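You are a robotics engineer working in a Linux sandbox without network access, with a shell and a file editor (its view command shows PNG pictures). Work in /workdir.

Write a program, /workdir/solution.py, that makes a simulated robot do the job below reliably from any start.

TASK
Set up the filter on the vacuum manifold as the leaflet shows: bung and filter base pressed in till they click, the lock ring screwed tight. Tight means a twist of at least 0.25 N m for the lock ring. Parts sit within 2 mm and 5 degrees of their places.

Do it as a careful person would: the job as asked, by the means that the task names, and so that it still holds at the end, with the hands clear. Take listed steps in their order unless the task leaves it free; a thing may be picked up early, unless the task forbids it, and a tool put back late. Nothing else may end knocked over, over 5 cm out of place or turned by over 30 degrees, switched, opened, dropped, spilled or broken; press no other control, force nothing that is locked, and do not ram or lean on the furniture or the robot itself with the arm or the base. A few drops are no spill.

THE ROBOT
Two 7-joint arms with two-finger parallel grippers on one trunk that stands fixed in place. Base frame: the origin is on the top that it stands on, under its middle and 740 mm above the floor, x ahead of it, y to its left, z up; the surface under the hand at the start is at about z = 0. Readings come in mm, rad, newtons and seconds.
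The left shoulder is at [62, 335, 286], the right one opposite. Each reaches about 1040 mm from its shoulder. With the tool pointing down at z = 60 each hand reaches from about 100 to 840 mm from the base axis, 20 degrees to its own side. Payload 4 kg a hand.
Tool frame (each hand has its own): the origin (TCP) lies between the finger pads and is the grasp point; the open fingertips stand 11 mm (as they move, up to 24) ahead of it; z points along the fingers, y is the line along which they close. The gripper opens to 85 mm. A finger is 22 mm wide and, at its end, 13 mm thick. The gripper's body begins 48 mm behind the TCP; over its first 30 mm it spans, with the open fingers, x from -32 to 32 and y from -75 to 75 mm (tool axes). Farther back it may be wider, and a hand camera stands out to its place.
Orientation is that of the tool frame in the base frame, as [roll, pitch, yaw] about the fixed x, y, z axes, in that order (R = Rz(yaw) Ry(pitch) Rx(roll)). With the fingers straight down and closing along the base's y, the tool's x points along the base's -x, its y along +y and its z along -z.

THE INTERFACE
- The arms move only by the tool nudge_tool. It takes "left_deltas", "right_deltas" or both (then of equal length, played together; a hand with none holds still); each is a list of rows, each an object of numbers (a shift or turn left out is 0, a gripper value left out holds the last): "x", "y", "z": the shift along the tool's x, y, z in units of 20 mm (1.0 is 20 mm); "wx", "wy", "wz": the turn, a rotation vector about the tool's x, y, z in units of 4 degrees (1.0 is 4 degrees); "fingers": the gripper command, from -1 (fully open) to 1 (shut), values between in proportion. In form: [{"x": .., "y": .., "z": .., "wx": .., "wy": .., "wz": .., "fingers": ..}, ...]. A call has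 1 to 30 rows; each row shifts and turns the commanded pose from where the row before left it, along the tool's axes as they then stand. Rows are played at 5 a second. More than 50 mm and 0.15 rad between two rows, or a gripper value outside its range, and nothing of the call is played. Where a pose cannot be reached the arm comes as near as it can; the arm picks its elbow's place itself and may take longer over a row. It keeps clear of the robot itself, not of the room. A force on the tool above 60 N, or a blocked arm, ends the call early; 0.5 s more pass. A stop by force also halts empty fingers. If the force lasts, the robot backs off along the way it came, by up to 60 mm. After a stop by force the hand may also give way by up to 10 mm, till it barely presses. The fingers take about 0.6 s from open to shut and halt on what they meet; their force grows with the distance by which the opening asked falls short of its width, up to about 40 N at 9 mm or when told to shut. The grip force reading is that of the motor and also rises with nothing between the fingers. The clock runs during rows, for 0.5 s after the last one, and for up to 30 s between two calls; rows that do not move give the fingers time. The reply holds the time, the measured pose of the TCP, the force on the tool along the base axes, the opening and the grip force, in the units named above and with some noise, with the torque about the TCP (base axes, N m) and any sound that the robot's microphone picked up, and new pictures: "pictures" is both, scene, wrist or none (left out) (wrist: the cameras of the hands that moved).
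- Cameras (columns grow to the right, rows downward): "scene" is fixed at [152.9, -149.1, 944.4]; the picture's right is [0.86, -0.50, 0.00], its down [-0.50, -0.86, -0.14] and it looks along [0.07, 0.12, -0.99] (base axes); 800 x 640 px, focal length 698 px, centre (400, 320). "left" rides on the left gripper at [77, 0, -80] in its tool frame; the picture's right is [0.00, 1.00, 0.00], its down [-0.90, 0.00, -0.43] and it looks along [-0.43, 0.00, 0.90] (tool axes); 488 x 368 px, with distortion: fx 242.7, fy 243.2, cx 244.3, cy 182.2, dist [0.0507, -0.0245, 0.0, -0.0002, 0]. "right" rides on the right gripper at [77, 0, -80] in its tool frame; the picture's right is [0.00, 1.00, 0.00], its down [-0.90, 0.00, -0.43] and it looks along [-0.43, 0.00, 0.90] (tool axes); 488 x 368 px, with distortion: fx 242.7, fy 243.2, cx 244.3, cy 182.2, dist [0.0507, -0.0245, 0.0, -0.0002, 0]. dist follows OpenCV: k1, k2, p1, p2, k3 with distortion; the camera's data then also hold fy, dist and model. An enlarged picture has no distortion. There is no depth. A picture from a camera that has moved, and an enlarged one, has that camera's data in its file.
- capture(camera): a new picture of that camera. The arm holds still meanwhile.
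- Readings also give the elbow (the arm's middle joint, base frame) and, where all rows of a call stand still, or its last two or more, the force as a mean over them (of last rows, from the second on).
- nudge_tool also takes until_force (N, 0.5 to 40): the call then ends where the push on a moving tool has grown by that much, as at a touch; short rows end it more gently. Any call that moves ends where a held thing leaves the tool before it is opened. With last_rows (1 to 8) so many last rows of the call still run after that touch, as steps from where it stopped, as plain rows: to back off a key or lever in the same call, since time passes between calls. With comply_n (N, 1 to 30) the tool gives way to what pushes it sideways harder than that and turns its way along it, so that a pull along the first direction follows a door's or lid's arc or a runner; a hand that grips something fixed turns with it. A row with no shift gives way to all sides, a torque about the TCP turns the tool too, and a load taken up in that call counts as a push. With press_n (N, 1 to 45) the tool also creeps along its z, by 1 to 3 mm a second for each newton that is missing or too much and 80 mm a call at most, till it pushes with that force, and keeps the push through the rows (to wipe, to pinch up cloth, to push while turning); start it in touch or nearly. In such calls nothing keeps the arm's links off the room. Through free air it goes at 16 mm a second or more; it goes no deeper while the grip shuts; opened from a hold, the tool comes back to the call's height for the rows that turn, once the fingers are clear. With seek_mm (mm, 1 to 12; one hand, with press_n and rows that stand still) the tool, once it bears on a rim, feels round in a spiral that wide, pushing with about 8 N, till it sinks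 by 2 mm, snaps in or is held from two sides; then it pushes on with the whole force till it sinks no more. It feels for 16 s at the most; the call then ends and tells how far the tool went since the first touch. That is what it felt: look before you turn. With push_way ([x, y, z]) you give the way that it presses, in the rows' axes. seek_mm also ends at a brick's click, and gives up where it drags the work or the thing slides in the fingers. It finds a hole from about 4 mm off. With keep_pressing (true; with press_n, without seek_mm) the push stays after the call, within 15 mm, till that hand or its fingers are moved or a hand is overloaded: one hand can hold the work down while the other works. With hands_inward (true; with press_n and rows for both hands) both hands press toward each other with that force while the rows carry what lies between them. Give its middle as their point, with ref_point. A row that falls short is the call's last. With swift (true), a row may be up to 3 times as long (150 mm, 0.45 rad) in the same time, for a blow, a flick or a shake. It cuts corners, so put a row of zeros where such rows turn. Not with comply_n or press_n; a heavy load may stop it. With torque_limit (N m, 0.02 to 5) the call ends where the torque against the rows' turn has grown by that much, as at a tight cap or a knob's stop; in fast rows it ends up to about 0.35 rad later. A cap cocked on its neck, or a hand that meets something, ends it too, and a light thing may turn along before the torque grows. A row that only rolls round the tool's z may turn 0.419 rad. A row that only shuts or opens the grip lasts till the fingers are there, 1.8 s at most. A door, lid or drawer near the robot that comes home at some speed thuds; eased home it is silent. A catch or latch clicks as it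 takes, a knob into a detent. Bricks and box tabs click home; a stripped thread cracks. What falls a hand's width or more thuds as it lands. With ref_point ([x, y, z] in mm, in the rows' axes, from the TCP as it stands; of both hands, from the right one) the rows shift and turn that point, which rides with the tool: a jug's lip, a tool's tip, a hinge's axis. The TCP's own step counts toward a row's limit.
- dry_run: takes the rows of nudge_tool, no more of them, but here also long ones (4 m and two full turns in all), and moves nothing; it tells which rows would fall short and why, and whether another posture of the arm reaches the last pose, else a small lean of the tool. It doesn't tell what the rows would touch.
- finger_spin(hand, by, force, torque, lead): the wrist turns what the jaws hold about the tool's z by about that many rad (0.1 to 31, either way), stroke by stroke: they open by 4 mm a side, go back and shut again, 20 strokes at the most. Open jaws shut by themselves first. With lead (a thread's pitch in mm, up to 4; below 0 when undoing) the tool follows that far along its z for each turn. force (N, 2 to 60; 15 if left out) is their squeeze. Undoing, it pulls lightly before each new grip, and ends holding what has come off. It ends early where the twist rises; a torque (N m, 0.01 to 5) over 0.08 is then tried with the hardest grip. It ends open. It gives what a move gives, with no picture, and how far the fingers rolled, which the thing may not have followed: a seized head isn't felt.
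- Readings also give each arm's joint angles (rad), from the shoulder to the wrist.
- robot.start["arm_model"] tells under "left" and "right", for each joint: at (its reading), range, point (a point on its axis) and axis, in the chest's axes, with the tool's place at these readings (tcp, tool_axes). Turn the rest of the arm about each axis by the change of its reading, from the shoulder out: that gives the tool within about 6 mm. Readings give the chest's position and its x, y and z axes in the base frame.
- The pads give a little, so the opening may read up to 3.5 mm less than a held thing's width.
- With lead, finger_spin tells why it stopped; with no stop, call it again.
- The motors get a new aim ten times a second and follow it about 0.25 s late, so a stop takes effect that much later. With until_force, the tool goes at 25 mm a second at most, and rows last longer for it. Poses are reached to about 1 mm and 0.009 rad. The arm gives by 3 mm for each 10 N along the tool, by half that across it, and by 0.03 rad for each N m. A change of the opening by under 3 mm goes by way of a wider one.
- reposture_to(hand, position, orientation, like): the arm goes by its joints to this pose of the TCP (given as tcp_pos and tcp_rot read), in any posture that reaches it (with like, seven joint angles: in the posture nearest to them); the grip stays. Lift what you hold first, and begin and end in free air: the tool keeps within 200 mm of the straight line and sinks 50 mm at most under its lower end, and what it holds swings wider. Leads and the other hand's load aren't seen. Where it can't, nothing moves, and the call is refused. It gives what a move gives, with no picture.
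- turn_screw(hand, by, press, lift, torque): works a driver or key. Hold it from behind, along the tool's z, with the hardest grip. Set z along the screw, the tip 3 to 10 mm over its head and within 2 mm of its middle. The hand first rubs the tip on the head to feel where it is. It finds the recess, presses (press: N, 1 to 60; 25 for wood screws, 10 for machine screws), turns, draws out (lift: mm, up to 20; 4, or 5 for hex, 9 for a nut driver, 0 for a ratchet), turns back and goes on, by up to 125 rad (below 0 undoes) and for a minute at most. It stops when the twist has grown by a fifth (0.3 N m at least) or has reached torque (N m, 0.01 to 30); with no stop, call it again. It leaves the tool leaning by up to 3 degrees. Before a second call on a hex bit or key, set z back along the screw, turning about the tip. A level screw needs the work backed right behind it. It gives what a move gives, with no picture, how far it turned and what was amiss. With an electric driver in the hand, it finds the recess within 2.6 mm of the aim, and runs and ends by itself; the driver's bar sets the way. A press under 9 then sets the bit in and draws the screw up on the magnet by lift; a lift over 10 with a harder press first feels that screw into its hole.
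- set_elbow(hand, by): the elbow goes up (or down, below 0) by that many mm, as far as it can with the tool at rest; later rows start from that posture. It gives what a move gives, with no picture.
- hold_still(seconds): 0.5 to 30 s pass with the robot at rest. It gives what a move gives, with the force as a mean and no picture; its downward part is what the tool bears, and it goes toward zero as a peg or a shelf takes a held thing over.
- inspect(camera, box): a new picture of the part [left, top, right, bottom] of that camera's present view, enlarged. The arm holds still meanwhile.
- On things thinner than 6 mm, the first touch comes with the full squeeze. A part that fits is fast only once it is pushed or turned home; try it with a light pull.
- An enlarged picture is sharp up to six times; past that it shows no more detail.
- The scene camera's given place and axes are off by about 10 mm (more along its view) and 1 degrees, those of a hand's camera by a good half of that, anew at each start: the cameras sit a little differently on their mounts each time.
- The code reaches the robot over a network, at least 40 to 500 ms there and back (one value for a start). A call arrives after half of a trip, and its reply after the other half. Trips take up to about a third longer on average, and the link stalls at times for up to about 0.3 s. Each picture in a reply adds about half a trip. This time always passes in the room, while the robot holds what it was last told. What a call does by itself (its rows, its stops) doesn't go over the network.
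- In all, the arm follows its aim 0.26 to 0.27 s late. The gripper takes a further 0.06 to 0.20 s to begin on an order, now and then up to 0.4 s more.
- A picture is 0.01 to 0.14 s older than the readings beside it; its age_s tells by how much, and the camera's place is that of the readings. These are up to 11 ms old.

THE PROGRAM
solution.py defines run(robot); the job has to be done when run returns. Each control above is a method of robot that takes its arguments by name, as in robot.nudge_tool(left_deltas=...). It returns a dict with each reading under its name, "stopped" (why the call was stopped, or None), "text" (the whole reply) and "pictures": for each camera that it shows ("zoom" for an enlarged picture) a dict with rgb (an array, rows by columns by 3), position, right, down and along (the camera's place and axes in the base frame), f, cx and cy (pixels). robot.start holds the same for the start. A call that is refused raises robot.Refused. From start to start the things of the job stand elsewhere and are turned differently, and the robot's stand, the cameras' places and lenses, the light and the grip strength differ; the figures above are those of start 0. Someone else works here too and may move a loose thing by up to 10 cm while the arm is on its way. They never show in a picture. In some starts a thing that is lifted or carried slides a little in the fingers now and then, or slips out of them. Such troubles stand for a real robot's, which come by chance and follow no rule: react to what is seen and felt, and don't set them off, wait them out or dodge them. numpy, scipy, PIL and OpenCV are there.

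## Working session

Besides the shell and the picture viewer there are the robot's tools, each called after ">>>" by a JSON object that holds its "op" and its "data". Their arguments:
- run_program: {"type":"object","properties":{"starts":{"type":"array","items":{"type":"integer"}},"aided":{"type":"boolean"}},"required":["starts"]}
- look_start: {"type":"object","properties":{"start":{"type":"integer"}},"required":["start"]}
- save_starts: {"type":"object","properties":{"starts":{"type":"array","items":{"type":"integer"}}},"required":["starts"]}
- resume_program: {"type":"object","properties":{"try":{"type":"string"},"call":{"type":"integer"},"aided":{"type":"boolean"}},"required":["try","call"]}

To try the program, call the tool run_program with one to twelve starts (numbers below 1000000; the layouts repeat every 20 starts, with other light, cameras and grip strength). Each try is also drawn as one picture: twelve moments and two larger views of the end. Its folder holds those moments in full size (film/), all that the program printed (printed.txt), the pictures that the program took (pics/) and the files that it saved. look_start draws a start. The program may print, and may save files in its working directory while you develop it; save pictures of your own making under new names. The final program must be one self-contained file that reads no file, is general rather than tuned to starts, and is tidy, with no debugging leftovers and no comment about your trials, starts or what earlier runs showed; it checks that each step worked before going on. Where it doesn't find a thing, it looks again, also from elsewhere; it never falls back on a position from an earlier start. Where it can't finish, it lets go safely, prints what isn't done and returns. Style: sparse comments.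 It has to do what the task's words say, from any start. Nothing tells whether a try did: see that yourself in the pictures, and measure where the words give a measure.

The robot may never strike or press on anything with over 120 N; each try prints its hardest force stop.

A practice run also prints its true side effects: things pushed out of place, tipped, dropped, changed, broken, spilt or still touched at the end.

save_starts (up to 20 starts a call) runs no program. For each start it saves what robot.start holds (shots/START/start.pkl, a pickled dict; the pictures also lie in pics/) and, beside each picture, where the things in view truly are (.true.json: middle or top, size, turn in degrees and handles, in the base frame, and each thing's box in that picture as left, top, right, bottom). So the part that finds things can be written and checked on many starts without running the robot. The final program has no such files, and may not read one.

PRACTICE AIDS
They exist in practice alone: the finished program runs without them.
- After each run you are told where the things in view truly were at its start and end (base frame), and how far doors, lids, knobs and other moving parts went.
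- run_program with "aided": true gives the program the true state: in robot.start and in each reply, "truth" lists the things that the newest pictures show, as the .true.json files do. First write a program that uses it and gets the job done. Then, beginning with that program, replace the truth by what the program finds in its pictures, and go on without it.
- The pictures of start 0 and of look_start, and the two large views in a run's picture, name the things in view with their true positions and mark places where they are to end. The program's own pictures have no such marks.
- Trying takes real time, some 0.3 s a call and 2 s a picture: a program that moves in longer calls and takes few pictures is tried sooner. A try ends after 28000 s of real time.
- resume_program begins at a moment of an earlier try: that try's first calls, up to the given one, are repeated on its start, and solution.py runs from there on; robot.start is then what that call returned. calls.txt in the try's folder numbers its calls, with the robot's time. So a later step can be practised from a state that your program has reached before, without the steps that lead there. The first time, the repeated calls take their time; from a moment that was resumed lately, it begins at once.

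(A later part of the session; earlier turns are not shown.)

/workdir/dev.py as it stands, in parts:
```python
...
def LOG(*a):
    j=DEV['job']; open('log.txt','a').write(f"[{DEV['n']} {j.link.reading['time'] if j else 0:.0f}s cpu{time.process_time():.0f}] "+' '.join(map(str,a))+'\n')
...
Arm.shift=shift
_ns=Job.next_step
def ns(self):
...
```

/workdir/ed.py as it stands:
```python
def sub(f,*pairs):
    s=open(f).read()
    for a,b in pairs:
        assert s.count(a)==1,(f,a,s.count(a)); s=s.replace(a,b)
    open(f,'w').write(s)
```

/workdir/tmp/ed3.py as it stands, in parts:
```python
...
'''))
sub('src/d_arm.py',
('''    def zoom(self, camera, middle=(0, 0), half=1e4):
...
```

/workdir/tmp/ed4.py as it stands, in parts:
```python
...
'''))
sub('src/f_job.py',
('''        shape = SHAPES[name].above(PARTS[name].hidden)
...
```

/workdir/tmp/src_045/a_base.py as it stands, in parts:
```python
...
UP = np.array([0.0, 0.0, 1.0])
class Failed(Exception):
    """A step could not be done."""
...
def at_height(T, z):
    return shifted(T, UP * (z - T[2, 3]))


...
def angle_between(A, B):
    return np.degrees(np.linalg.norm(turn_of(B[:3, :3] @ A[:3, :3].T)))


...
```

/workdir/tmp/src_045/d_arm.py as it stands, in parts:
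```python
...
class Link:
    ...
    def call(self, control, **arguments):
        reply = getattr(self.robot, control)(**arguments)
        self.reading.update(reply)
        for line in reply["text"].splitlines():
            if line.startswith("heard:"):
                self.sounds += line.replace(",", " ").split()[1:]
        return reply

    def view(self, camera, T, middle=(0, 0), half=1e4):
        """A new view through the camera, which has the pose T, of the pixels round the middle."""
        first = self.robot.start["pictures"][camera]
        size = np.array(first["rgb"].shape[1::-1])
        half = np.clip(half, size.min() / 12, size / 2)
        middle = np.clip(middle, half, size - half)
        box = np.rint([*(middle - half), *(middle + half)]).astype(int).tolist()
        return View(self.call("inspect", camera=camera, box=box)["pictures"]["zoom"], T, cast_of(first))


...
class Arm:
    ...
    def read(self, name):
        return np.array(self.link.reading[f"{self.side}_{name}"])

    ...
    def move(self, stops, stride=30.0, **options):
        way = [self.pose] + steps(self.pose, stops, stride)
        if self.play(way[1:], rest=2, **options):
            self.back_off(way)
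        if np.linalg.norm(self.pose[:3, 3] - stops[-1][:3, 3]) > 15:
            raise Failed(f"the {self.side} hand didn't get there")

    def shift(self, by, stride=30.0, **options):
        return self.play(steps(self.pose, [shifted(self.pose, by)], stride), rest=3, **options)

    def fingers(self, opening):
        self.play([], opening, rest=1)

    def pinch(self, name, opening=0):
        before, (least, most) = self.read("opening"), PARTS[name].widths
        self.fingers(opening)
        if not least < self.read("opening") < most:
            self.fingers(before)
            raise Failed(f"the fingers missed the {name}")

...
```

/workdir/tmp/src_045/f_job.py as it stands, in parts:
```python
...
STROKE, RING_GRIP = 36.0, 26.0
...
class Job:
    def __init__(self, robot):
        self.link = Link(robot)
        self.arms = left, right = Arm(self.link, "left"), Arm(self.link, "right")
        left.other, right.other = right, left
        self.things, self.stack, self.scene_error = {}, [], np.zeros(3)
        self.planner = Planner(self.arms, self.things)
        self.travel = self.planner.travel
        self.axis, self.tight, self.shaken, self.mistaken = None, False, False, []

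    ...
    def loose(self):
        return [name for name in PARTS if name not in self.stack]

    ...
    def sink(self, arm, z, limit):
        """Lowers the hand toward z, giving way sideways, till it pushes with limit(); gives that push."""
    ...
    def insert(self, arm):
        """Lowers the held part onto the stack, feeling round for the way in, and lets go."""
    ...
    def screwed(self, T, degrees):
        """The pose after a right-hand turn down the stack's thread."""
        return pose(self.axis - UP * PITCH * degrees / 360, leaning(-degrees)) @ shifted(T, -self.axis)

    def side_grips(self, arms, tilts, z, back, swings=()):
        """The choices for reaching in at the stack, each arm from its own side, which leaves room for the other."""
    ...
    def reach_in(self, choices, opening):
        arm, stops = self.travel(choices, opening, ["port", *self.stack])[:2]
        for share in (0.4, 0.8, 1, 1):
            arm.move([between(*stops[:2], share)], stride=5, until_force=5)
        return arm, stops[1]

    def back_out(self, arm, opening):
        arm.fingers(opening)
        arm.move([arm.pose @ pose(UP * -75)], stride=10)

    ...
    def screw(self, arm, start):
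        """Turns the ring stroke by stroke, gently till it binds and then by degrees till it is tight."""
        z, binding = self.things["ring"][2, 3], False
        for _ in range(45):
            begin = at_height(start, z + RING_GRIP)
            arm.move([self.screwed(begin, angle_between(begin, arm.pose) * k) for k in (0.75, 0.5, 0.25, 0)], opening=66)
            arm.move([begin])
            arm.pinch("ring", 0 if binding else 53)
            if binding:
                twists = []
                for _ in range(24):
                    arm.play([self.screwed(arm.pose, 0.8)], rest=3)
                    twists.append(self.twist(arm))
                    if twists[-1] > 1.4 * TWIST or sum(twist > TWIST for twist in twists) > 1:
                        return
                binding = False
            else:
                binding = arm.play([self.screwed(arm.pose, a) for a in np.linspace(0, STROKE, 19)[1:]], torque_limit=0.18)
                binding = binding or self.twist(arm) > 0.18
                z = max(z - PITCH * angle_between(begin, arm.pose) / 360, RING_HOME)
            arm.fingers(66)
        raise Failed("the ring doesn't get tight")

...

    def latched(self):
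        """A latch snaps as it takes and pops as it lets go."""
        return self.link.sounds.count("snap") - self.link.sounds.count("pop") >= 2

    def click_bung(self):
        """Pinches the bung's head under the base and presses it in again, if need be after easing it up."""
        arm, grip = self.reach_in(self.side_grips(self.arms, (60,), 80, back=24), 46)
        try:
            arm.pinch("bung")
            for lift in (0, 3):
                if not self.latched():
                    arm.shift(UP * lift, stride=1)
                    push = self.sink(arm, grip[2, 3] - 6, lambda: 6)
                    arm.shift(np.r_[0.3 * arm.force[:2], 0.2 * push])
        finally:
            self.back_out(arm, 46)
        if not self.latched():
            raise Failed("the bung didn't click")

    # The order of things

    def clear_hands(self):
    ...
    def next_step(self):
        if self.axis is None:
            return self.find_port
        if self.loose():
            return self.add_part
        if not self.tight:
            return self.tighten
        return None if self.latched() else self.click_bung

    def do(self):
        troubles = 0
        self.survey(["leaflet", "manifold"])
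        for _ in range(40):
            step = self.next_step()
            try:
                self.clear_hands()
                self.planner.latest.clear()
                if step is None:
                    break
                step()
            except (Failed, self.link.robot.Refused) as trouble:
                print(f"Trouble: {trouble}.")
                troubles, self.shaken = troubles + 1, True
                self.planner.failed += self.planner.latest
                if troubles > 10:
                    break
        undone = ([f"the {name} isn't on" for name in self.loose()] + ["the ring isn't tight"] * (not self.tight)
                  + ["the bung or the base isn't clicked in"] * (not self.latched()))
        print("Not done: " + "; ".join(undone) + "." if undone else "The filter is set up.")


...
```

```bash
cd /workdir && sed -n "468,556p" runs/045_start78/log.txt | grep -v "  fit\| plan" | cut -c1-140; sed -n "642,668p" runs/045_start78/log.txt | grep -v "  fit\| plan" | cut -c1-140
```

```text
[417 1022s cpu159] === step; stack ['bung', 'base', 'disc', 'funnel', 'ring'] ['pop', 'snap', 'snap', 'pop']
[418 1030s cpu159] click_bung
[424 1047s cpu163]    ! ['heard: snap']
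[424 1047s cpu163]   fingers left 0 -> 33.2 28.5 at [353.3  93.   79.3] F [-0.16  0.54 -0.04] 0.0s
[425 1049s cpu163]      shift [0. 0. 0.] -> [353.3  93.   79.3] [0.62 0.43 0.55] 
[426 1051s cpu163]    ! ["stopped in row 4 (left hand): the force on the tool changed by as much as was asked; the commanded pose now lies o
[426 1051s cpu163]      shift [ 0.   0.  -1.8] -> [353.3  93.   79.3] [1.27 1.38 2.77] STOP
[427 1052s cpu163]      shift [ 0.16  0.24 -0.7 ] -> [353.3  93.   79.2] [0.12 0.32 2.67] 
[428 1054s cpu163]      shift [-0.  -0.  -0.7] -> [353.3  93.   79.2] [ 2.21 -1.98  4.6 ] 
[429 1056s cpu163]      shift [ 0.4 -0.6 -0.7] -> [353.3  93.   79.1] [0.86 0.68 7.43] 
[429 1056s cpu163]   sink push 6.9 at [353.3  93.   79.1] over 5.1 F [0.86 0.68 7.43] 0.0s
[430 1057s cpu163]      shift [0.26 0.2  1.38] -> [353.3  93.   79.1] [0.35 0.28 3.18] 
[431 1059s cpu163]    ! ['heard: pop']
[431 1059s cpu163]      shift [0. 0. 3.] -> [353.3  92.6  82.2] [-0.28  0.11 -4.89] 
[432 1061s cpu163]    ! ['heard: snap', "stopped in row 5 (left hand): the force on the tool changed by as much as was asked; the commanded 
[432 1061s cpu163]      shift [ 0.   0.  -4.7] -> [353.3  92.9  79.3] [ 0.3  1.1 -1.6] STOP
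[433 1063s cpu163]      shift [ 0.15  0.25 -0.7 ] -> [353.3  92.9  79.3] [-0.2  -0.53  2.43] 
[434 1064s cpu163]      shift [ 0.02 -0.16 -0.7 ] -> [353.3  92.8  79.3] [-0.83 -1.43  2.61] 
[435 1066s cpu163]      shift [-0.14 -0.39 -0.7 ] -> [353.3  92.8  79.2] [-1.23  2.51  5.65] 
[435 1066s cpu163]   sink push 6.7 at [353.3  92.8  79.2] over 5.2 F [-1.23  2.51  5.65] 0.0s
[436 1068s cpu163]      shift [-0.37  0.75  1.33] -> [353.3  92.8  79.2] [ 0.91 -3.12  2.31] 
[436 1068s cpu163] back_out left
[437 1069s cpu163]   fingers left 46 -> 46.0 0.0 at [353.3  92.8  79.2] F [0.   0.13 0.4 ] 0.0s
[438 1072s cpu163] FAILED in click_bung the bung didn't click
[438 1072s cpu163] === step; stack ['bung', 'base', 'disc', 'funnel', 'ring'] ['pop', 'snap', 'snap', 'pop', 'snap', 'pop', 'snap']
[439 1078s cpu164] click_bung
[445 1097s cpu168]   fingers right 0 -> 32.5 28.4 at [358.4  46.4  79.9] F [ 0.12 -0.42  0.06] 0.0s
[446 1099s cpu168]      shift [0. 0. 0.] -> [358.4  46.4  79.9] [-0.33 -0.19  0.18] 
[447 1100s cpu168]    ! ["stopped in row 3 (right hand): the force on the tool changed by as much as was asked; the commanded pose now lies 
[447 1100s cpu168]      shift [ 0.   0.  -2.4] -> [358.4  46.4  79.9] [1.  0.6 1.8] STOP
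[448 1102s cpu168]      shift [ 0.33  0.2  -0.7 ] -> [358.4  46.4  79.9] [ 0.53 -3.83  2.18] 
[449 1103s cpu168]      shift [ 0.22 -0.91 -0.7 ] -> [358.4  46.4  79.9] [ 0.74 -0.93  2.35] 
[450 1105s cpu168]      shift [ 0.27 -0.18 -0.7 ] -> [358.4  46.4  79.8] [ 0.86 -1.22  4.58] 
[451 1106s cpu168]      shift [ 0.3  -0.26 -0.7 ] -> [358.4  46.4  79.8] [-0.07  0.25  4.12] 
[452 1108s cpu168]      shift [ 0.   0.  -0.7] -> [358.4  46.4  79.8] [-0.07  0.08  4.28] 
[453 1110s cpu168]      shift [ 0.   0.  -0.7] -> [358.5  46.4  79.7] [-0.62  0.73  5.99] 
[454 1111s cpu168]      shift [-0.07  0.23 -0.7 ] -> [358.5  46.4  79.7] [ 0.08 -0.64  6.11] 
[455 1113s cpu168]      shift [ 0.1  -0.11 -0.7 ] -> [358.5  46.4  79.7] [-0.06 -0.76  7.97] 
[455 1113s cpu168]   sink push 7.8 at [358.5  46.4  79.7] over 5.7 F [-0.06 -0.76  7.97] 0.0s
[456 1115s cpu168]      shift [-0.02 -0.23  1.56] -> [358.5  46.4  79.7] [-1.53 -2.18  6.42] 
[457 1117s cpu168]      shift [0. 0. 3.] -> [358.5  46.5  79.8] [-1.43 -1.51  2.55] 
[458 1118s cpu168]    ! ["stopped in row 5 (right hand): the force on the tool changed by as much as was asked; the commanded pose now lies 
[458 1118s cpu168]      shift [ 0.   0.  -2.3] -> [358.5  46.4  79.7] [-1.8  -0.81  5.35] STOP
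[459 1120s cpu168]      shift [-0.2   0.05 -0.7 ] -> [358.5  46.4  79.7] [ 0.2  -0.44  2.39] 
[460 1122s cpu168]      shift [ 0.3   0.14 -0.7 ] -> [358.5  46.4  79.7] [ 0.2  -0.55  2.54] 
[461 1123s cpu168]      shift [ 0.3   0.11 -0.7 ] -> [358.5  46.4  79.7] [ 0.2  -0.94  4.84] 
[462 1125s cpu168]      shift [ 0.3   0.02 -0.7 ] -> [358.5  46.4  79.6] [ 0.08 -1.06  6.69] 
[463 1127s cpu168]      shift [ 0.27 -0.02 -0.7 ] -> [358.5  46.4  79.6] [-1.21 -2.89  7.17] 
[463 1127s cpu168]   sink push 6.2 at [358.5  46.4  79.6] over 5.6 F [-1.21 -2.89  7.17] 0.0s
[464 1128s cpu168]      shift [-0.36 -0.87  1.23] -> [358.5  46.4  79.6] [-0.06 -0.63  4.34] 
[464 1128s cpu168] back_out right
[465 1130s cpu168]   fingers right 46 -> 45.9 0.1 at [358.5  46.4  79.5] F [-0.01 -0.08 -0.12] 0.0s
[466 1133s cpu168] FAILED in click_bung the bung didn't click
[466 1133s cpu168] === step; stack ['bung', 'base', 'disc', 'funnel', 'ring'] ['pop', 'snap', 'snap', 'pop', 'snap', 'pop', 'snap']
[467 1139s cpu169] click_bung
[473 1157s cpu172]   fingers left 0 -> 33.8 29.0 at [360.3  90.8  80.5] F [-0.22 -0.01  0.31] 0.0s
[474 1159s cpu172]      shift [0. 0. 0.] -> [360.3  90.8  80.5] [0.   0.06 0.21] 
[475 1160s cpu172]    ! ["stopped in row 2 (left hand): the force on the tool changed by as much as was asked; the commanded pose now lies o
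[475 1160s cpu172]      shift [ 0.  0. -3.] -> [360.3  90.9  80.5] [-1.1 -0.3 -0.3] STOP
[476 1161s cpu172]      shift [-0.28 -0.09 -0.7 ] -> [360.3  90.9  80.5] [ 0.09 -0.08  0.22] 
[477 1163s cpu172]    ! ["stopped in row 2 (left hand): the force on the tool changed by as much as was asked; the commanded pose now lies o
[477 1163s cpu172]      shift [ 0. -0. -3.] -> [360.3  90.9  80.5] [-1.  -0.3  0.7] STOP
[478 1164s cpu172]      shift [-0.25 -0.09 -0.7 ] -> [360.4  91.   80.5] [-0.01 -0.11  0.4 ] 
[479 1165s cpu172]    ! ["stopped in row 2 (left hand): the force on the tool changed by as much as was asked; the commanded pose now lies o
[479 1165s cpu172]      shift [-0. -0. -3.] -> [360.4  91.   80.5] [-0.3 -0.2  0.6] STOP
[480 1167s cpu172]      shift [-0.  -0.  -0.7] -> [360.3  91.1  80.5] [2.02 0.   2.82] 
[481 1169s cpu172]      shift [ 0.51 -0.01 -0.7 ] -> [360.4  91.   80.5] [0.81 1.42 2.94] 
[482 1170s cpu172]      shift [ 0.2   0.34 -0.7 ] -> [360.4  91.1  80.5] [0.9  1.92 5.44] 
[483 1172s cpu172]      shift [ 0.23  0.46 -0.7 ] -> [360.4  91.1  80.4] [0.35 0.7  7.3 ] 
[483 1172s cpu172]   sink push 7.1 at [360.4  91.1  80.4] over 6.4 F [0.35 0.7  7.3 ] 0.1s
[484 1174s cpu172]      shift [0.1  0.21 1.42] -> [360.4  91.1  80.4] [-0.64 -0.95  4.91] 
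[485 1176s cpu172]      shift [0. 0. 3.] -> [361.   92.   81.1] [-1.13 -0.27 -0.99] 
[486 1177s cpu172]    ! ["stopped in row 3 (left hand): the force on the tool changed by as much as was asked; the commanded pose now lies o
[486 1177s cpu172]      shift [ 0.   0.  -3.6] -> [360.9  92.   81.1] [-0.1 -0.2  0.1] STOP
[487 1178s cpu172]      shift [ 0.23  0.02 -0.7 ] -> [360.9  92.1  81.1] [ 1.93 -1.95  0.31] 
[488 1180s cpu172]      shift [ 0.73 -0.42 -0.7 ] -> [360.9  92.1  81. ] [0.75 0.19 4.96] 
[489 1182s cpu172]      shift [ 0.44  0.12 -0.7 ] -> [361.1  92.1  81. ] [-1.26  0.77  4.72] 
[490 1183s cpu172]      shift [-0.07  0.26 -0.7 ] -> [361.   92.2  81. ] [-0.23 -0.24  7.06] 
[490 1183s cpu172]   sink push 8.0 at [361.   92.2  81. ] over 7.0 F [-0.23 -0.24  7.06] 0.0s
[491 1185s cpu172]      shift [-0.07 -0.07  1.61] -> [361.1  92.2  81.1] [-0.91 -2.18  0.73] 
[491 1185s cpu172] back_out left
[492 1186s cpu172]   fingers left 46 -> 46.5 0.1 at [361.7  92.4  80.7] F [-0.5  -0.77  0.36] 0.0s
[493 1189s cpu172] FAILED in click_bung the bung didn't click
[571 1362s cpu180] === step; stack ['bung', 'base', 'disc', 'funnel', 'ring'] ['pop', 'snap', 'snap', 'pop', 'snap', 'pop', 'snap']
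[574 1377s cpu181] click_bung
[580 1395s cpu184]   fingers left 0 -> 33.1 28.6 at [353.4  93.2  80. ] F [-0.02 -0.11  0.06] 0.0s
[581 1397s cpu184]      shift [0. 0. 0.] -> [353.4  93.2  80. ] [0.21 0.07 0.27] 
[582 1398s cpu184]    ! ["stopped in row 3 (left hand): the force on the tool changed by as much as was asked; the commanded pose now lies o
[582 1398s cpu184]      shift [ 0.   0.  -2.5] -> [353.4  93.2  80. ] [0.3 0.3 0.9] STOP
[583 1400s cpu184]      shift [ 0.   0.  -0.7] -> [353.3  93.2  80. ] [ 2.94 -0.19  2.97] 
[584 1401s cpu184]      shift [ 0.68 -0.07 -0.7 ] -> [353.4  93.2  79.9] [1.02 0.68 2.63] 
[585 1403s cpu184]      shift [ 0.2   0.15 -0.7 ] -> [353.4  93.2  79.9] [0.72 0.56 5.35] 
[586 1404s cpu184]      shift [ 0.13  0.12 -0.7 ] -> [353.4  93.1  79.9] [0.89 0.99 7.5 ] 
[586 1404s cpu184]   sink push 7.2 at [353.4  93.1  79.9] over 5.9 F [0.89 0.99 7.5 ] 0.0s
[587 1406s cpu184]      shift [0.27 0.3  1.45] -> [353.5  93.1  80. ] [-2.64  1.13  0.55] 
[588 1408s cpu184]    ! ['heard: pop']
[588 1408s cpu184]      shift [0. 0. 3.] -> [353.8  93.1  81.9] [-0.08  0.2  -2.03] 
[589 1410s cpu184]    ! ["stopped in row 5 (left hand): the force on the tool changed by as much as was asked; the commanded pose now lies o
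[589 1410s cpu184]      shift [ 0.   0.  -4.4] -> [353.5  92.6  80.9] [-0.7  0.8 -0.4] STOP
[590 1411s cpu184]    ! ['heard: snap']
[590 1411s cpu184]      shift [-0.15  0.15 -0.7 ] -> [353.5  93.   80. ] [ 1.97 -0.86  0.84] 
[591 1413s cpu184]      shift [ 0.51 -0.27 -0.7 ] -> [353.5  93.   79.9] [ 1.21 -0.19  3.27] 
[592 1415s cpu184]      shift [ 0.32 -0.1  -0.7 ] -> [353.6  93.   79.9] [-0.85  0.69  3.03] 
[593 1416s cpu184]      shift [-0.19  0.12 -0.7 ] -> [353.6  93.   79.9] [-0.99  1.01  5.46] 
[593 1416s cpu184]   sink push 6.5 at [353.6  93.   79.9] over 5.9 F [-0.99  1.01  5.46] 0.0s
[594 1418s cpu184]      shift [-0.3   0.3   1.29] -> [353.6  93.   79.9] [ 0.64 -1.36  3.03] 
[594 1418s cpu184] back_out left
[595 1419s cpu184]   fingers left 46 -> 46.0 0.1 at [354.1  93.9  78.9] F [ 0.06 -0.34  0.89] 0.0s
```

```bash
cd /workdir && grep -n "heard\|=== step" runs/044_start54/log.txt runs/039_start54/log.txt| cut -c1-170 | head -30; n=$(grep -n "put_on" runs/044_start54/log.txt | head -1 | cut -d: -f1); sed -n "$n,$((n+50))p" runs/044_start54/log.txt | grep -v "  fit" | cut -c1-150
```

```text
runs/044_start54/log.txt:6:[70 203s cpu7] === step; stack ['bung'] ['snap']
runs/044_start54/log.txt:68:[99 302s cpu41] === step; stack ['bung'] ['snap']
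runs/044_start54/log.txt:95:[107 341s cpu62] === step; stack ['bung'] ['snap']
runs/044_start54/log.txt:163:[134 458s cpu161] === step; stack ['bung'] ['snap']
runs/044_start54/log.txt:190:[140 502s cpu191] === step; stack ['bung'] ['snap']
runs/044_start54/log.txt:222:[148 559s cpu232] === step; stack ['bung'] ['snap']
runs/044_start54/log.txt:254:[156 616s cpu273] === step; stack ['bung'] ['snap']
runs/044_start54/log.txt:305:[174 711s cpu332] === step; stack ['bung'] ['snap']
runs/044_start54/log.txt:347:[196 782s cpu361]    ! ['heard: snap', "stopped in row 5 (right hand): the force on the tool changed by as much as was asked; the commanded p
runs/044_start54/log.txt:371:[214 810s cpu361]    ! ['heard: snap, pop']
runs/044_start54/log.txt:379:[219 818s cpu361] === step; stack ['bung', 'base'] ['snap', 'snap', 'snap', 'pop']
runs/044_start54/log.txt:426:[251 876s cpu369] === step; stack ['bung', 'base', 'disc'] ['snap', 'snap', 'snap', 'pop']
runs/044_start54/log.txt:489:[284 941s cpu381] === step; stack ['bung', 'base', 'disc', 'funnel'] ['snap', 'snap', 'snap', 'pop']
runs/044_start54/log.txt:535:[321 1020s cpu391] === step; stack ['bung', 'base', 'disc', 'funnel', 'ring'] ['snap', 'snap', 'snap', 'pop']
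runs/044_start54/log.txt:667:[517 1427s cpu401] === step; stack ['bung', 'base', 'disc', 'funnel', 'ring'] ['snap', 'snap', 'snap', 'pop']
runs/039_start54/log.txt:4:[1 0s cpu11] === step; stack [] []
runs/039_start54/log.txt:62:[30 91s cpu40] === step; stack [] []
runs/039_start54/log.txt:99:[56 167s cpu68]    ! ['heard: snap']
runs/039_start54/log.txt:109:[63 177s cpu68] === step; stack ['bung'] ['snap']
runs/039_start54/log.txt:131:[69 205s cpu84] === step; stack ['bung'] ['snap']
runs/039_start54/log.txt:162:[75 267s cpu128] === step; stack ['bung'] ['snap']
runs/039_start54/log.txt:230:[87 370s cpu266] === step; stack ['bung'] ['snap']
runs/039_start54/log.txt:274:[92 427s cpu382] === step; stack ['bung'] ['snap']
runs/039_start54/log.txt:350:[110 547s cpu517] === step; stack ['bung'] ['snap']
runs/039_start54/log.txt:438:[135 713s cpu686] === step; stack ['bung'] ['snap']
runs/039_start54/log.txt:514:[153 849s cpu831] === step; stack ['bung'] ['snap']
runs/039_start54/log.txt:594:[176 993s cpu963] === step; stack ['bung'] ['snap']
runs/039_start54/log.txt:660:[189 1091s cpu1102] === step; stack ['bung'] ['snap']
runs/039_start54/log.txt:744:[214 1231s cpu1242] === step; stack ['bung'] ['snap']
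[187 764s cpu357] put_on right
[187 764s cpu359]   plan right [340.  70. 188.] h176 t-45 way [188, 188, 188] from q [-0.22  0.82 -0.71  2.32 -0.52  0.5   2.4 ] 1.6s
[190 772s cpu361]   gauge base foot [38.89 -0.   53.01] -> [38.68 -0.07 58.12] turned 3.8
[196 782s cpu361]    ! ['heard: snap', "stopped in row 5 (right hand): the force on the tool changed by as much as was asked; the commanded pose now l
[196 782s cpu361]      shift [  0.   0. -12.] -> [341.3  69.  147. ] [ 0.5  0.1 -1.5] STOP
[197 784s cpu361]      shift [ 0.   0.  -0.7] -> [341.3  69.2 146.5] [-0.29  0.02 -0.69] 
[198 785s cpu361]    ! ["stopped in row 3 (right hand): the force on the tool changed by as much as was asked; the commanded pose now lies on the row'
[198 785s cpu361]      shift [ -0.  -0. -12.] -> [341.   69.6 145.5] [-0.2  1.1 -0.9] STOP
[199 786s cpu361]      shift [-0.08  0.27 -0.7 ] -> [341.   69.6 145.6] [-0.48  0.2  -0.19] 
[200 788s cpu361]    ! ["stopped in row 3 (right hand): the force on the tool changed by as much as was asked; the commanded pose now lies on the row'
[200 788s cpu361]      shift [ -0.15   0.04 -12.  ] -> [340.5  69.5 144.8] [-0.9 -0.1  0.3] STOP
[201 789s cpu361]      shift [-0.25 -0.03 -0.7 ] -> [340.9  69.1 145. ] [-1.61  1.38 -0.45] 
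[202 790s cpu361]    ! ["stopped in row 3 (right hand): the force on the tool changed by as much as was asked; the commanded pose now lies on the row'
[202 790s cpu361]      shift [ -0.43   0.34 -12.  ] -> [340.6  69.5 144.8] [-1.5  1.4 -1.2] STOP
[203 792s cpu361]      shift [-0.4   0.34 -0.7 ] -> [340.8  69.7 144.7] [-1.81  0.68  0.7 ] 
[204 793s cpu361]      shift [-0.48  0.16 -0.7 ] -> [340.   70.3 143.7] [-1.31  0.62  1.82] 
[205 795s cpu361]      shift [-0.36  0.15 -0.7 ] -> [339.7  70.4 142. ] [-1.    0.98 -0.05] 
[206 798s cpu361]      shift [ -0.28   0.24 -12.  ] -> [339.6  69.8 131.5] [ 0.24  1.96 -0.9 ] 
[207 800s cpu361]    ! ["stopped in row 6 (right hand): the force on the tool changed by as much as was asked; the commanded pose now lies on the row'
[207 800s cpu361]      shift [ 0.03  0.48 -9.26] -> [339.7  70.2 127. ] [-0.3  1.3 -2.4] STOP
[208 802s cpu361]      shift [-0.1   0.32 -0.7 ] -> [339.7  70.1 127.9] [-0.24  0.37 -0.55] 
[209 803s cpu361]    ! ["stopped in row 6 (right hand): the force on the tool changed by as much as was asked; the commanded pose now lies on the row'
[209 803s cpu361]      shift [-0.    0.   -5.66] -> [340.   70.6 124. ] [ 0.7 -0.3 -0.1] STOP
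[210 805s cpu361]      shift [ 0.15 -0.08 -0.7 ] -> [340.   70.6 124.1] [0.11 0.11 0.52] 
[211 806s cpu361]      shift [ 0.   0.  -0.7] -> [340.   70.6 123.6] [ 0.16 -0.15  2.32] 
[212 808s cpu361]      shift [ 0.  -0.  -0.7] -> [339.8  70.5 123.5] [0.4  0.04 2.64] 
[213 809s cpu361]      shift [ 0.   0.  -0.7] -> [339.8  70.5 123.3] [0.53 0.08 2.41] 
[214 810s cpu361]    ! ['heard: snap, pop']
[214 810s cpu361]      shift [ 0.   0.  -0.7] -> [339.5  70.5 123.6] [ 0.71 -0.44  4.71] 
[215 812s cpu361]      shift [ 0.15 -0.12 -0.7 ] -> [339.5  70.6 123.6] [ 0.15 -0.68  5.33] 
[216 813s cpu361]      shift [ 0.01 -0.18 -0.7 ] -> [339.4  70.5 123.5] [ 0.37 -0.37  8.97] 
[216 813s cpu361]   sink push 9.9 at [339.4  70.5 123.5] over 4.8 F [ 0.37 -0.37  8.97] foot-axis [-1.59  0.35 54.27] 0.1s
[216 813s cpu361] let_go right
[217 815s cpu361]      shift [ 0.11 -0.11  2.98] -> [339.3  70.3 123.6] [0.97 1.11 2.87] 
[218 817s cpu361]   fingers right 59 -> 58.9 0.0 at [339.3  70.2 123.5] F [-0.03  0.2   0.05] 0.0s
[219 818s cpu361] === step; stack ['bung', 'base'] ['snap', 'snap', 'snap', 'pop']
[219 818s cpu361]   plan right [ 400. -540.  410.] h0 t0 way [410] from q [ 1.18  0.57 -0.29  1.9   1.12  1.01  0.87] 0.5s
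```

```bash
cd /workdir && cat ed.py; python3 - <<'E'
from ed import sub
sub('src/f_job.py',
("""        z, binding = self.things["ring"][2, 3], False
        for _ in range(45):
            begin = at_height(start, z + RING_GRIP)
            arm.move([self.screwed(begin, angle_between(begin, arm.pose) * k) for k in (0.75, 0.5, 0.25, 0)], opening=66)
            arm.move([begin])
""","""        z, binding, elbow = self.things["ring"][2, 3], False, arm.read("elbow")
        for _ in range(45):
            begin = at_height(start, z + RING_GRIP)
            arm.move([self.screwed(begin, angle_between(begin, arm.pose) * k) for k in (0.75, 0.5, 0.25, 0)], opening=66)
            arm.keep_elbow(elbow)
            arm.move([begin])
"""),
('''    def latched(self):
        """A latch snaps as it takes and pops as it lets go."""
        return self.link.sounds.count("snap") - self.link.sounds.count("pop") >= 2

    def click_bung(self):
        """Pinches the bung's head under the base and presses it in again, if need be after easing it up."""
        arm, grip = self.reach_in(self.side_grips(self.arms, (60,), 80, back=24), 46)
        try:
            arm.pinch("bung")
            for lift in (0, 3):
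                if not self.latched():
                    arm.shift(UP * lift, stride=1)
                    push = self.sink(arm, grip[2, 3] - 6, lambda: 6)
                    arm.shift(np.r_[0.3 * arm.force[:2], 0.2 * push])
        finally:
            self.back_out(arm, 46)
        if not self.latched():
            raise Failed("the bung didn't click")
''','''    def click_bung(self):
        """The base's click jolts the bung loose. Pinches its head and presses it in again, if need be after easing it up."""
        heard = len(self.link.sounds)
        arm, grip = self.reach_in(self.side_grips(self.arms, (60,), 80, back=24), 46)
        try:
            arm.pinch("bung")
            for lift in (0, 3, 5):
                if not self.link.snapped(heard):
                    arm.shift(UP * lift, stride=1)
                    push = self.sink(arm, grip[2, 3] - 6, lambda: 6)
                    arm.shift(np.r_[0.3 * arm.force[:2], 0.2 * push])
        finally:
            self.back_out(arm, 46)
        self.clicked = self.link.snapped(heard)
        if not self.clicked:
            raise Failed("the bung didn't click")
'''),
("return None if self.latched() else self.click_bung","return None if self.clicked else self.click_bung"),
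("""["the bung or the base isn't clicked in"] * (not self.latched()))""","""["the bung isn't clicked in"] * (not self.clicked))"""),
("self.axis, self.tight, self.shaken, self.mistaken = None, False, False, []","self.axis, self.mistaken = None, []\n        self.tight = self.clicked = self.shaken = False"),
)
sub('src/d_arm.py',
('''    def view(self, camera''','''    def snapped(self, since):
        """A latch snaps as it takes and pops as it lets go."""
        return [sound for sound in self.sounds[since:] if sound in ("snap", "pop")][-1:] == ["snap"]

    def view(self, camera'''),
('''    def fingers(self, opening):''','''    def keep_elbow(self, place):
        """Brings the elbow back up; over many strokes it creeps outward."""
        off = place - self.read("elbow")
        if np.linalg.norm(off) > 35:
            self.link.call("set_elbow", hand=self.side, by=float(off[2] + 10))

    def fingers(self, opening):'''))
E
cat >> dev.py.tmp <<'E'
E
rm dev.py.tmp
python3 - <<'E'
import sys; sys.path.insert(0,'/workdir')
from ed import sub
sub('/workdir/dev.py',("_ns=Job.next_step","""_ke=Arm.keep_elbow
def ke(self,place):
    a=self.read('elbow'); P=self.pose; _ke(self,place); LOG('   elbow off',a-place,'->',self.read('elbow')-place,'tool moved',(self.pose-P)[:3,3])
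Arm.keep_elbow=ke
_ns=Job.next_step"""))
E
cd /workdir; W=200 ./lg.sh 045_start76 60 175 all | grep -v "shift\|fit port" | head -120; tail -5 runs/045_start76/printed.txt
```

```text
def sub(f,*pairs):
    s=open(f).read()
    for a,b in pairs:
        assert s.count(a)==1,(f,a,s.count(a)); s=s.replace(a,b)
    open(f,'w').write(s)
[60 188s cpu66]   sink push 8.2 at [349.8  69.1  89.1] over 4.4 F [-0.6  -0.88  8.1 ] foot-axis [-0.23 -0.31 47.85] 0.1s
[60 188s cpu66] let_go right
[62 192s cpu66]   fingers right 46 -> 45.9 0.1 at [349.8  68.3  88. ] F [0.12 0.86 0.79] 0.0s
[63 194s cpu66] === step; stack ['bung'] ['snap']
[63 194s cpu67]   plan right [ 400. -540.  410.] h0 t0 way [410] from q [ 0.36  0.88 -1.06  1.59  0.82  1.17 -0.29] 0.9s
[65 200s cpu68]    fit stand 0.81 [ 342.43 -134.12   -0.  ] moved [-0.03 -0.02 -0.  ] tilt 0.0 
[65 200s cpu68]    fit base 0.76 [247.94  10.47  36.  ] moved [0.61 0.4  0.  ] tilt 0.0 
[65 200s cpu70]    search base 0.77 [247.94  10.47  36.  ] tilt 0 1.7s 
[65 200s cpu71]    search base 0.24 [310.57  14.93  42.  ] tilt 180 0.9s 
[65 200s cpu72]    search base 0.29 [ 294.25 -138.29   66.  ] tilt 0 0.9s 
[65 200s cpu72]    fit disc 0.82 [ 311.54 -149.16   42.  ] moved [-0.02 -0.01  0.  ] tilt 0.0 
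[65 200s cpu72]    fit funnel 0.62 [346.4  216.21  42.5 ] moved [-0.01  0.   -0.  ] tilt 0.0 
[65 200s cpu72]    fit ring 0.76 [427.53  12.77  10.5 ] moved [-0.01  0.   -0.  ] tilt 0.0 
[65 200s cpu72]   noticed ['stand', 'base', 'disc', 'funnel', 'ring']
[65 200s cpu72] take base
[65 200s cpu75]   plan left [248.  10. 120.] h-15 t0 way [120] from q [-0.3   0.21  0.34  1.3  -0.07  1.64  0.64] 3.3s
[65 200s cpu76]   plan left [248.  10. 250.] h-15 t0 way [250] from q [-0.3   0.21  0.34  1.3  -0.07  1.64  0.64] 1.0s
[67 215s cpu77]    fit stand 0.34 [ 342.78 -136.11   -0.  ] moved [ 0.35 -1.98 -0.  ] tilt 0.0 
[67 215s cpu78]    search stand 0.23 [274.05  18.58   0.  ] tilt 0 0.8s 
[67 215s cpu78]    fit base 0.82 [246.78   9.85  36.  ] moved [-1.16 -0.62  0.  ] tilt 0.0 
[67 215s cpu79]    search base 0.82 [246.79   9.86  36.  ] tilt 0 1.0s 
[67 215s cpu79]    search base 0.22 [321.46   8.47  42.  ] tilt 180 0.8s 
[67 215s cpu80]    fit disc 0.81 [ 310.9  -151.37   42.  ] moved [-0.63 -2.21  0.  ] tilt 0.0 
[67 215s cpu80]   noticed ['base', 'disc']
[67 215s cpu82]   plan left [247.  10. 120.] h-30 t0 way [120] from q [ 0.63  0.25 -0.5   1.81  0.13  1.12 -0.92] 1.2s
[69 223s cpu82]    fit base 0.82 [246.72   9.78  36.  ] moved [-0.07 -0.08  0.  ] tilt 0.0 
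[69 223s cpu82]    fit base 0.87 [246.94   9.65  36.61] moved [ 0.22 -0.13  0.61] tilt 0.2 
[69 223s cpu82]    fit base 0.88 [246.94   9.65  36.62] moved [ 0.   -0.    0.01] tilt 0.2 
[74 234s cpu82]   fingers left 0 -> 47.1 30.6 at [245.8   9.8  71.8] F [-0.03  0.    0.08] 0.0s
[76 237s cpu82] put_on left
[76 237s cpu83]   plan left [349.  70. 195.] h-15 t0 way [195, 195, 195] from q [ 0.69  0.45 -0.47  2.01  0.3   0.75 -0.81] 0.7s
[77 241s cpu83]    ! ['heard: thud', 'stopped in row 11 (left hand): the held thing left the tool; the commanded pose is now the measured one']
[78 243s cpu83]   fingers left 59 -> 58.9 0.1 at [348.6  71.9 193.6] F [-0.02  0.   -0.09] 0.0s
[78 243s cpu83] FAILED in put_on the base doesn't sit right
[78 243s cpu83] === step; stack ['bung'] ['snap', 'thud']
[78 243s cpu83]   plan left [400. 540. 410.] h0 t0 way [410] from q [ 0.41  0.35 -0.41  1.86  0.16  0.96 -0.63] 0.5s
[80 248s cpu84]    fit stand 0.81 [ 342.43 -134.11   -0.  ] moved [ 0.    0.01 -0.  ] tilt 0.0 
[80 248s cpu86]    search base 0.28 [337.23 212.15  36.  ] tilt 180 1.6s 
[80 248s cpu87]    search base 0.36 [319.39  40.66  42.  ] tilt 180 0.8s 
[80 248s cpu88]    search base 0.28 [ 294.2  -138.29   66.  ] tilt 0 1.0s 
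[80 248s cpu105]    search base 0.51 [  72.71 -352.16   23.45] tilt 90 15.7s 
[80 248s cpu107]    search base 0.35 [313.05  43.7   29.45] tilt 90 2.2s 
[80 248s cpu110]    search base 0.34 [ 310.73 -140.71   53.45] tilt 90 2.8s 
[80 248s cpu111]    search base 0.26 [335.05  47.99  77.45] tilt 90 1.3s 
[80 248s cpu112]    search base 0.25 [339.96  49.07 101.45] tilt 90 1.3s 
[80 248s cpu113]    fit disc 0.82 [ 311.55 -149.16   42.  ] moved [0.64 2.21 0.  ] tilt 0.0 
[80 248s cpu113]    fit funnel 0.63 [346.42 216.22  42.5 ] moved [ 0.02  0.02 -0.  ] tilt 0.0 
[80 248s cpu113]    fit ring 0.75 [427.55  12.78  10.5 ] moved [ 0.01  0.01 -0.  ] tilt 0.0 
[80 248s cpu113]   noticed ['stand', 'base', 'disc', 'funnel', 'ring']
[80 248s cpu113] take base
[80 248s cpu113] FAILED in plan there is no free way for the hand
[80 248s cpu115]   plan right [  73. -352.  250.] h15 t0 way [250] from q [-1.34  0.49 -1.4   1.26  0.5   1.77  0.07] 1.6s
[81 285s cpu115]    ! ["right hand out of reach, approached as far as the arm can: row 12 (row 12: the arm would meet the robot's body; short by 19.0 mm and 0.017 rad)"]
[81 285s cpu115] FAILED in take the right hand didn't get there
[81 285s cpu115] === step; stack ['bung'] ['snap', 'thud']
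[81 285s cpu115]   plan right [ 400. -540.  410.] h0 t0 way [410] from q [-0.14 -0.56  0.19  2.3   0.11  1.4   0.5 ] 0.5s
[83 290s cpu116]    fit stand 0.83 [ 342.45 -134.12   -0.  ] moved [ 0.01 -0.01 -0.  ] tilt 0.0 
[83 290s cpu116]    fit base 0.50 [  72.64 -351.84   23.45] moved [-0.07  0.31 -0.  ] tilt 90.0 
[83 290s cpu118]    search base 0.28 [337.58 212.09  36.  ] tilt 180 1.9s 
[83 290s cpu119]    search base 0.36 [319.34  40.67  42.  ] tilt 180 1.0s 
[83 290s cpu120]    search base 0.29 [ 294.31 -138.29   66.  ] tilt 0 1.0s 
[83 290s cpu137]    search base 0.50 [  72.51 -349.96   23.45] tilt 90 14.9s 
[83 290s cpu139]    search base 0.32 [313.4   43.17  29.45] tilt 90 2.0s 
[83 290s cpu141]    search base 0.34 [ 309.11 -136.44   53.45] tilt 90 2.6s 
[83 290s cpu143]    search base 0.26 [335.    48.04  77.45] tilt 90 1.4s 
[83 290s cpu144]    search base 0.25 [340.07  49.11 101.45] tilt 90 1.3s 
[83 290s cpu144]    fit disc 0.82 [ 311.57 -149.15   42.  ] moved [0.02 0.01 0.  ] tilt 0.0 
[83 290s cpu144]    fit funnel 0.62 [346.4  216.21  42.5 ] moved [-0.02 -0.02 -0.  ] tilt 0.0 
[83 290s cpu145]    fit ring 0.75 [427.53  12.77  10.5 ] moved [-0.01 -0.01 -0.  ] tilt 0.0 
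[83 290s cpu145]   noticed ['stand', 'base', 'disc', 'funnel', 'ring']
[83 290s cpu145] take base
[83 290s cpu145] FAILED in plan there is no free way for the hand
[83 290s cpu146]   plan right [ 159. -373.  250.] h-15 t0 way [411, 270, 250] from q [-0.21  0.21  0.46  1.3  -0.1   1.66  0.66] 1.7s
[85 324s cpu156]    search base 0.40 [  37.23 -302.88   23.45] tilt 90 7.3s 
[85 324s cpu156]   noticed ['base']
[85 324s cpu156] FAILED in plan there is no free way for the hand
[85 324s cpu156]   plan right [ 400. -540.  410.] h0 t0 way [410, 410, 410] from q [-0.15 -0.47  0.14  2.38  0.07  1.24 -0.01] 0.8s
[86 339s cpu157] FAILED in plan there is no free way for the hand
[86 339s cpu157] FAILED in take the fingers have no room at the base
[86 339s cpu157] make_room base
[86 339s cpu157] FAILED in make_room the base can't be reached
[86 339s cpu157] === step; stack ['bung'] ['snap', 'thud']
[87 339s cpu157]    fit stand 0.82 [ 342.39 -134.14   -0.  ] moved [-0.06 -0.02 -0.  ] tilt 0.0 
[87 339s cpu160]    search base 0.27 [337.27 212.23  36.  ] tilt 180 2.1s 
[87 339s cpu161]    search base 0.36 [319.29  40.64  42.  ] tilt 180 1.0s 
[87 339s cpu162]    search base 0.29 [ 294.4  -138.25   66.  ] tilt 0 0.9s 
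[87 339s cpu178]    search base 0.50 [  72.61 -351.75   23.45] tilt 90 14.7s 
[87 339s cpu180]    search base 0.26 [320.91  25.94  29.45] tilt 90 2.3s 
[87 339s cpu183]    search base 0.34 [ 309.11 -136.47   53.45] tilt 90 2.8s 
[87 339s cpu185]    search base 0.26 [335.18  47.84  77.45] tilt 90 1.5s 
[87 339s cpu186]    search base 0.24 [340.08  49.03 101.45] tilt 90 1.5s 
[87 339s cpu186]    fit disc 0.82 [ 311.58 -149.13   42.  ] moved [0.01 0.02 0.  ] tilt 0.0 
[87 339s cpu186]    fit funnel 0.63 [346.41 216.22  42.5 ] moved [ 0.01  0.02 -0.  ] tilt 0.0 
[87 339s cpu187]    fit ring 0.75 [427.54  12.76  10.5 ] moved [ 0.01 -0.02 -0.  ] tilt 0.0 
[87 339s cpu187]   noticed ['stand', 'base', 'disc', 'funnel', 'ring']
[87 339s cpu187] take base
[87 339s cpu187] FAILED in plan there is no free way for the hand
[87 339s cpu189]   plan right [ 151. -397.  250.] h-30 t0 way [411, 340, 250] from q [-0.2   0.2   0.47  1.31 -0.1   1.64  0.65] 2.1s
[89 374s cpu198]    search base 0.44 [ -25.44 -224.08   23.45] tilt 90 7.2s 
[89 374s cpu198]   noticed ['base']
[89 374s cpu201]   plan right [  -4. -204.   95.] h43 t-45 way [270, 270, 95] from q [-0.18 -0.48  0.23  2.37  0.12  1.25 -0.17] 2.7s
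[90 387s cpu201]    ! ["right hand out of reach, approached as far as the arm can: row 4 (row 4: the arm would meet the robot's body; short by 11.0 mm and 0.052 rad)", "stopped in row 4 (right hand): 
[91 390s cpu201] FAILED in take the right arm met something
[91 390s cpu201] === step; stack ['bung'] ['snap', 'thud']
[91 390s cpu201]   plan right [ 400. -540.  410.] h30 t0 way [410] from q [-0.18 -0.5   0.21  2.31  0.11  1.32 -0.17] 0.8s
[93 394s cpu202]    fit stand 0.82 [ 342.4  -134.14   -0.  ] moved [ 0.01 -0.   -0.  ] tilt 0.0 
[93 394s cpu204]    search base 0.29 [337.61 211.94  36.  ] tilt 180 1.8s 
[93 394s cpu205]    search base 0.36 [319.38  40.63  42.  ] tilt 180 0.9s 
[93 394s cpu206]    search base 0.28 [ 294.33 -138.35   66.  ] tilt 0 0.9s 
[93 394s cpu222]    search base 0.50 [  72.49 -349.44   23.45] tilt 90 14.4s 
[93 394s cpu224]    search base 0.32 [313.22  43.03  29.45] tilt 90 1.9s 
[93 394s cpu226]    search base 0.35 [ 309.07 -136.49   53.45] tilt 90 2.2s 
[93 394s cpu227]    search base 0.25 [326.44  83.81  77.45] tilt 90 0.9s 
[93 394s cpu228]    search base 0.24 [340.01  49.15 101.45] tilt 90 1.0s 
[93 394s cpu228]    fit disc 0.82 [ 311.6  -149.12   42.  ] moved [0.03 0.02 0.  ] tilt 0.0 
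[93 394s cpu228]    fit funnel 0.63 [346.42 216.19  42.5 ] moved [ 0.01 -0.03 -0.  ] tilt 0.0 
[93 394s cpu228]    fit ring 0.76 [427.54  12.77  10.5 ] moved [-0.    0.01 -0.  ] tilt 0.0 
[93 394s cpu228]   noticed ['stand', 'base', 'disc', 'funnel', 'ring']
[93 394s cpu228] take base
[93 394s cpu229] FAILED in plan there is no free way for the hand
Trouble: the base isn't where it seemed to be.
Trouble: the base can't be reached.
Trouble: the base isn't where it seemed to be.
Not done: the base isn't on; the disc isn't on; the funnel isn't on; the ring isn't on; the ring isn't tight; the bung or the base isn't clicked in.
sounds ['snap', 'thud'] calls 214 pics 73 cpu 1214 time 1295.8
```

```bash
cd /workdir && ls runs/045_start76/ | grep jpg | tr '\n' ' '; grep "search base" runs/045_start76/log.txt | awk '{print $1,$6,$7,$8,$9,$10,$11,$12,$13}' | grep " \[3[012].\.\| \[ 3[012].\." | grep -v " -1[34]" | head -50
```

```text
v0001_notice.jpg v0004_notice.jpg v0006_notice.jpg v0007_port.jpg v0009_port.jpg v0011_port.jpg v0013_port.jpg v0015_port.jpg v0017_port.jpg v0020_port.jpg v0022_port.jpg v0024_port.jpg v0026_port.jpg v0028_port.jpg v0030_port.jpg v0032_notice.jpg v0034_notice.jpg v0036_bung.jpg v0046_bung.jpg v0065_notice.jpg v0067_notice.jpg v0069_base.jpg v0080_notice.jpg v0083_notice.jpg v0085_notice.jpg v0087_notice.jpg v0089_notice.jpg v0093_notice.jpg v0095_notice.jpg v0097_notice.jpg v0099_notice.jpg v0101_notice.jpg v0104_notice.jpg v0109_notice.jpg v0113_base.jpg v0117_notice.jpg v0119_notice.jpg v0121_base.jpg v0123_notice.jpg v0125_notice.jpg v0127_notice.jpg v0132_notice.jpg v0135_notice.jpg v0137_notice.jpg v0140_notice.jpg v0143_notice.jpg v0145_notice.jpg v0147_notice.jpg v0149_notice.jpg v0152_notice.jpg v0155_notice.jpg v0157_notice.jpg v0159_base.jpg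 v0161_notice.jpg v0163_notice.jpg v0165_notice.jpg v0168_notice.jpg v0171_notice.jpg v0173_notice.jpg v0176_notice.jpg v0178_notice.jpg v0180_notice.jpg v0184_notice.jpg v0187_notice.jpg v0190_notice.jpg v0192_notice.jpg v0195_notice.jpg v0198_notice.jpg v0203_notice.jpg v0206_notice.jpg v0209_notice.jpg v0212_notice.jpg v0214_base.jpg [32 0.23 [312.69 124.85 42. ] tilt 180 0.8s
[65 0.24 [310.57 14.93 42. ] tilt 180 0.9s
[67 0.22 [321.46 8.47 42. ] tilt 180 0.8s
[80 0.36 [319.39 40.66 42. ] tilt 180 0.8s
[80 0.35 [313.05 43.7 29.45] tilt 90 2.2s 
[83 0.36 [319.34 40.67 42. ] tilt 180 1.0s
[83 0.32 [313.4 43.17 29.45] tilt 90 2.0s 
[87 0.36 [319.29 40.64 42. ] tilt 180 1.0s
[87 0.26 [320.91 25.94 29.45] tilt 90 2.3s 
[93 0.36 [319.38 40.63 42. ] tilt 180 0.9s
[93 0.32 [313.22 43.03 29.45] tilt 90 1.9s 
[93 0.25 [326.44 83.81 77.45] tilt 90 0.9s 
[97 0.36 [319.31 40.64 42. ] tilt 180 0.9s
[97 0.33 [312.92 43.46 29.45] tilt 90 2.1s 
[97 0.48 [324. 36.9 42. ] tilt 0 0.8s
[97 0.27 [315.08 46.47 29.45] tilt 90 2.0s 
[97 0.25 [326.53 83.88 77.45] tilt 90 1.5s 
[97 0.22 [323.91 72.58 101.45] tilt 90 1.4s 
[99 0.33 [319.61 35.68 42. ] tilt 0 1.0s
[99 0.26 [302.44 43.43 23.45] tilt 90 7.1s 
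[99 0.29 [318.49 62.98 29.45] tilt 90 2.4s 
[104 0.27 [ 314.19 -160.36 53.45] tilt 90 2.3s
[109 0.32 [314.43 109.06 29.45] tilt 90 1.1s 
[117 0.35 [319.34 40.64 42. ] tilt 180 1.0s
[117 0.33 [313.48 44.07 29.45] tilt 90 2.6s 
[117 0.26 [326.47 84.02 77.45] tilt 90 1.5s 
[117 0.48 [323.95 36.9 42. ] tilt 0 1.0s
[117 0.28 [315.08 46.46 29.45] tilt 90 1.4s 
[117 0.25 [326.49 84. 77.45] tilt 90 0.9s 
[117 0.21 [323.99 72.86 101.45] tilt 90 0.8s 
[119 0.20 [308.52 23.57 36. ] tilt 180 1.0s
[119 0.36 [321.32 23.57 42. ] tilt 180 0.9s
[119 0.28 [303.08 25.67 23.45] tilt 90 5.0s 
[119 0.26 [306.94 21.12 29.45] tilt 90 2.0s 
[119 0.24 [328.96 61.06 77.45] tilt 90 1.1s 
[123 0.35 [319.32 40.65 42. ] tilt 180 0.8s
[123 0.27 [321. 25.99 29.45] tilt 90 2.7s 
[123 0.25 [323.77 58.94 77.45] tilt 90 1.4s 
[123 0.48 [324.02 36.9 42. ] tilt 0 1.0s
[123 0.29 [315.29 46.28 29.45] tilt 90 2.7s 
[123 0.24 [326.31 84.07 77.45] tilt 90 1.6s 
[123 0.22 [323.92 72.94 101.45] tilt 90 1.5s 
[125 0.32 [319.56 46.86 42. ] tilt 180 1.1s
[125 0.26 [305.79 45.65 23.45] tilt 90 7.8s 
[125 0.24 [317.72 58.66 29.45] tilt 90 2.6s 
[127 0.28 [301.04 41.87 36. ] tilt 0 1.1s
[145 0.36 [319.37 40.6 42. ] tilt 180 1.0s
[145 0.34 [313.24 43.88 29.45] tilt 90 2.5s 
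[145 0.24 [326.52 83.91 77.45] tilt 90 1.4s 
[145 0.48 [323.97 36.9 42. ] tilt 0 0.9s
```

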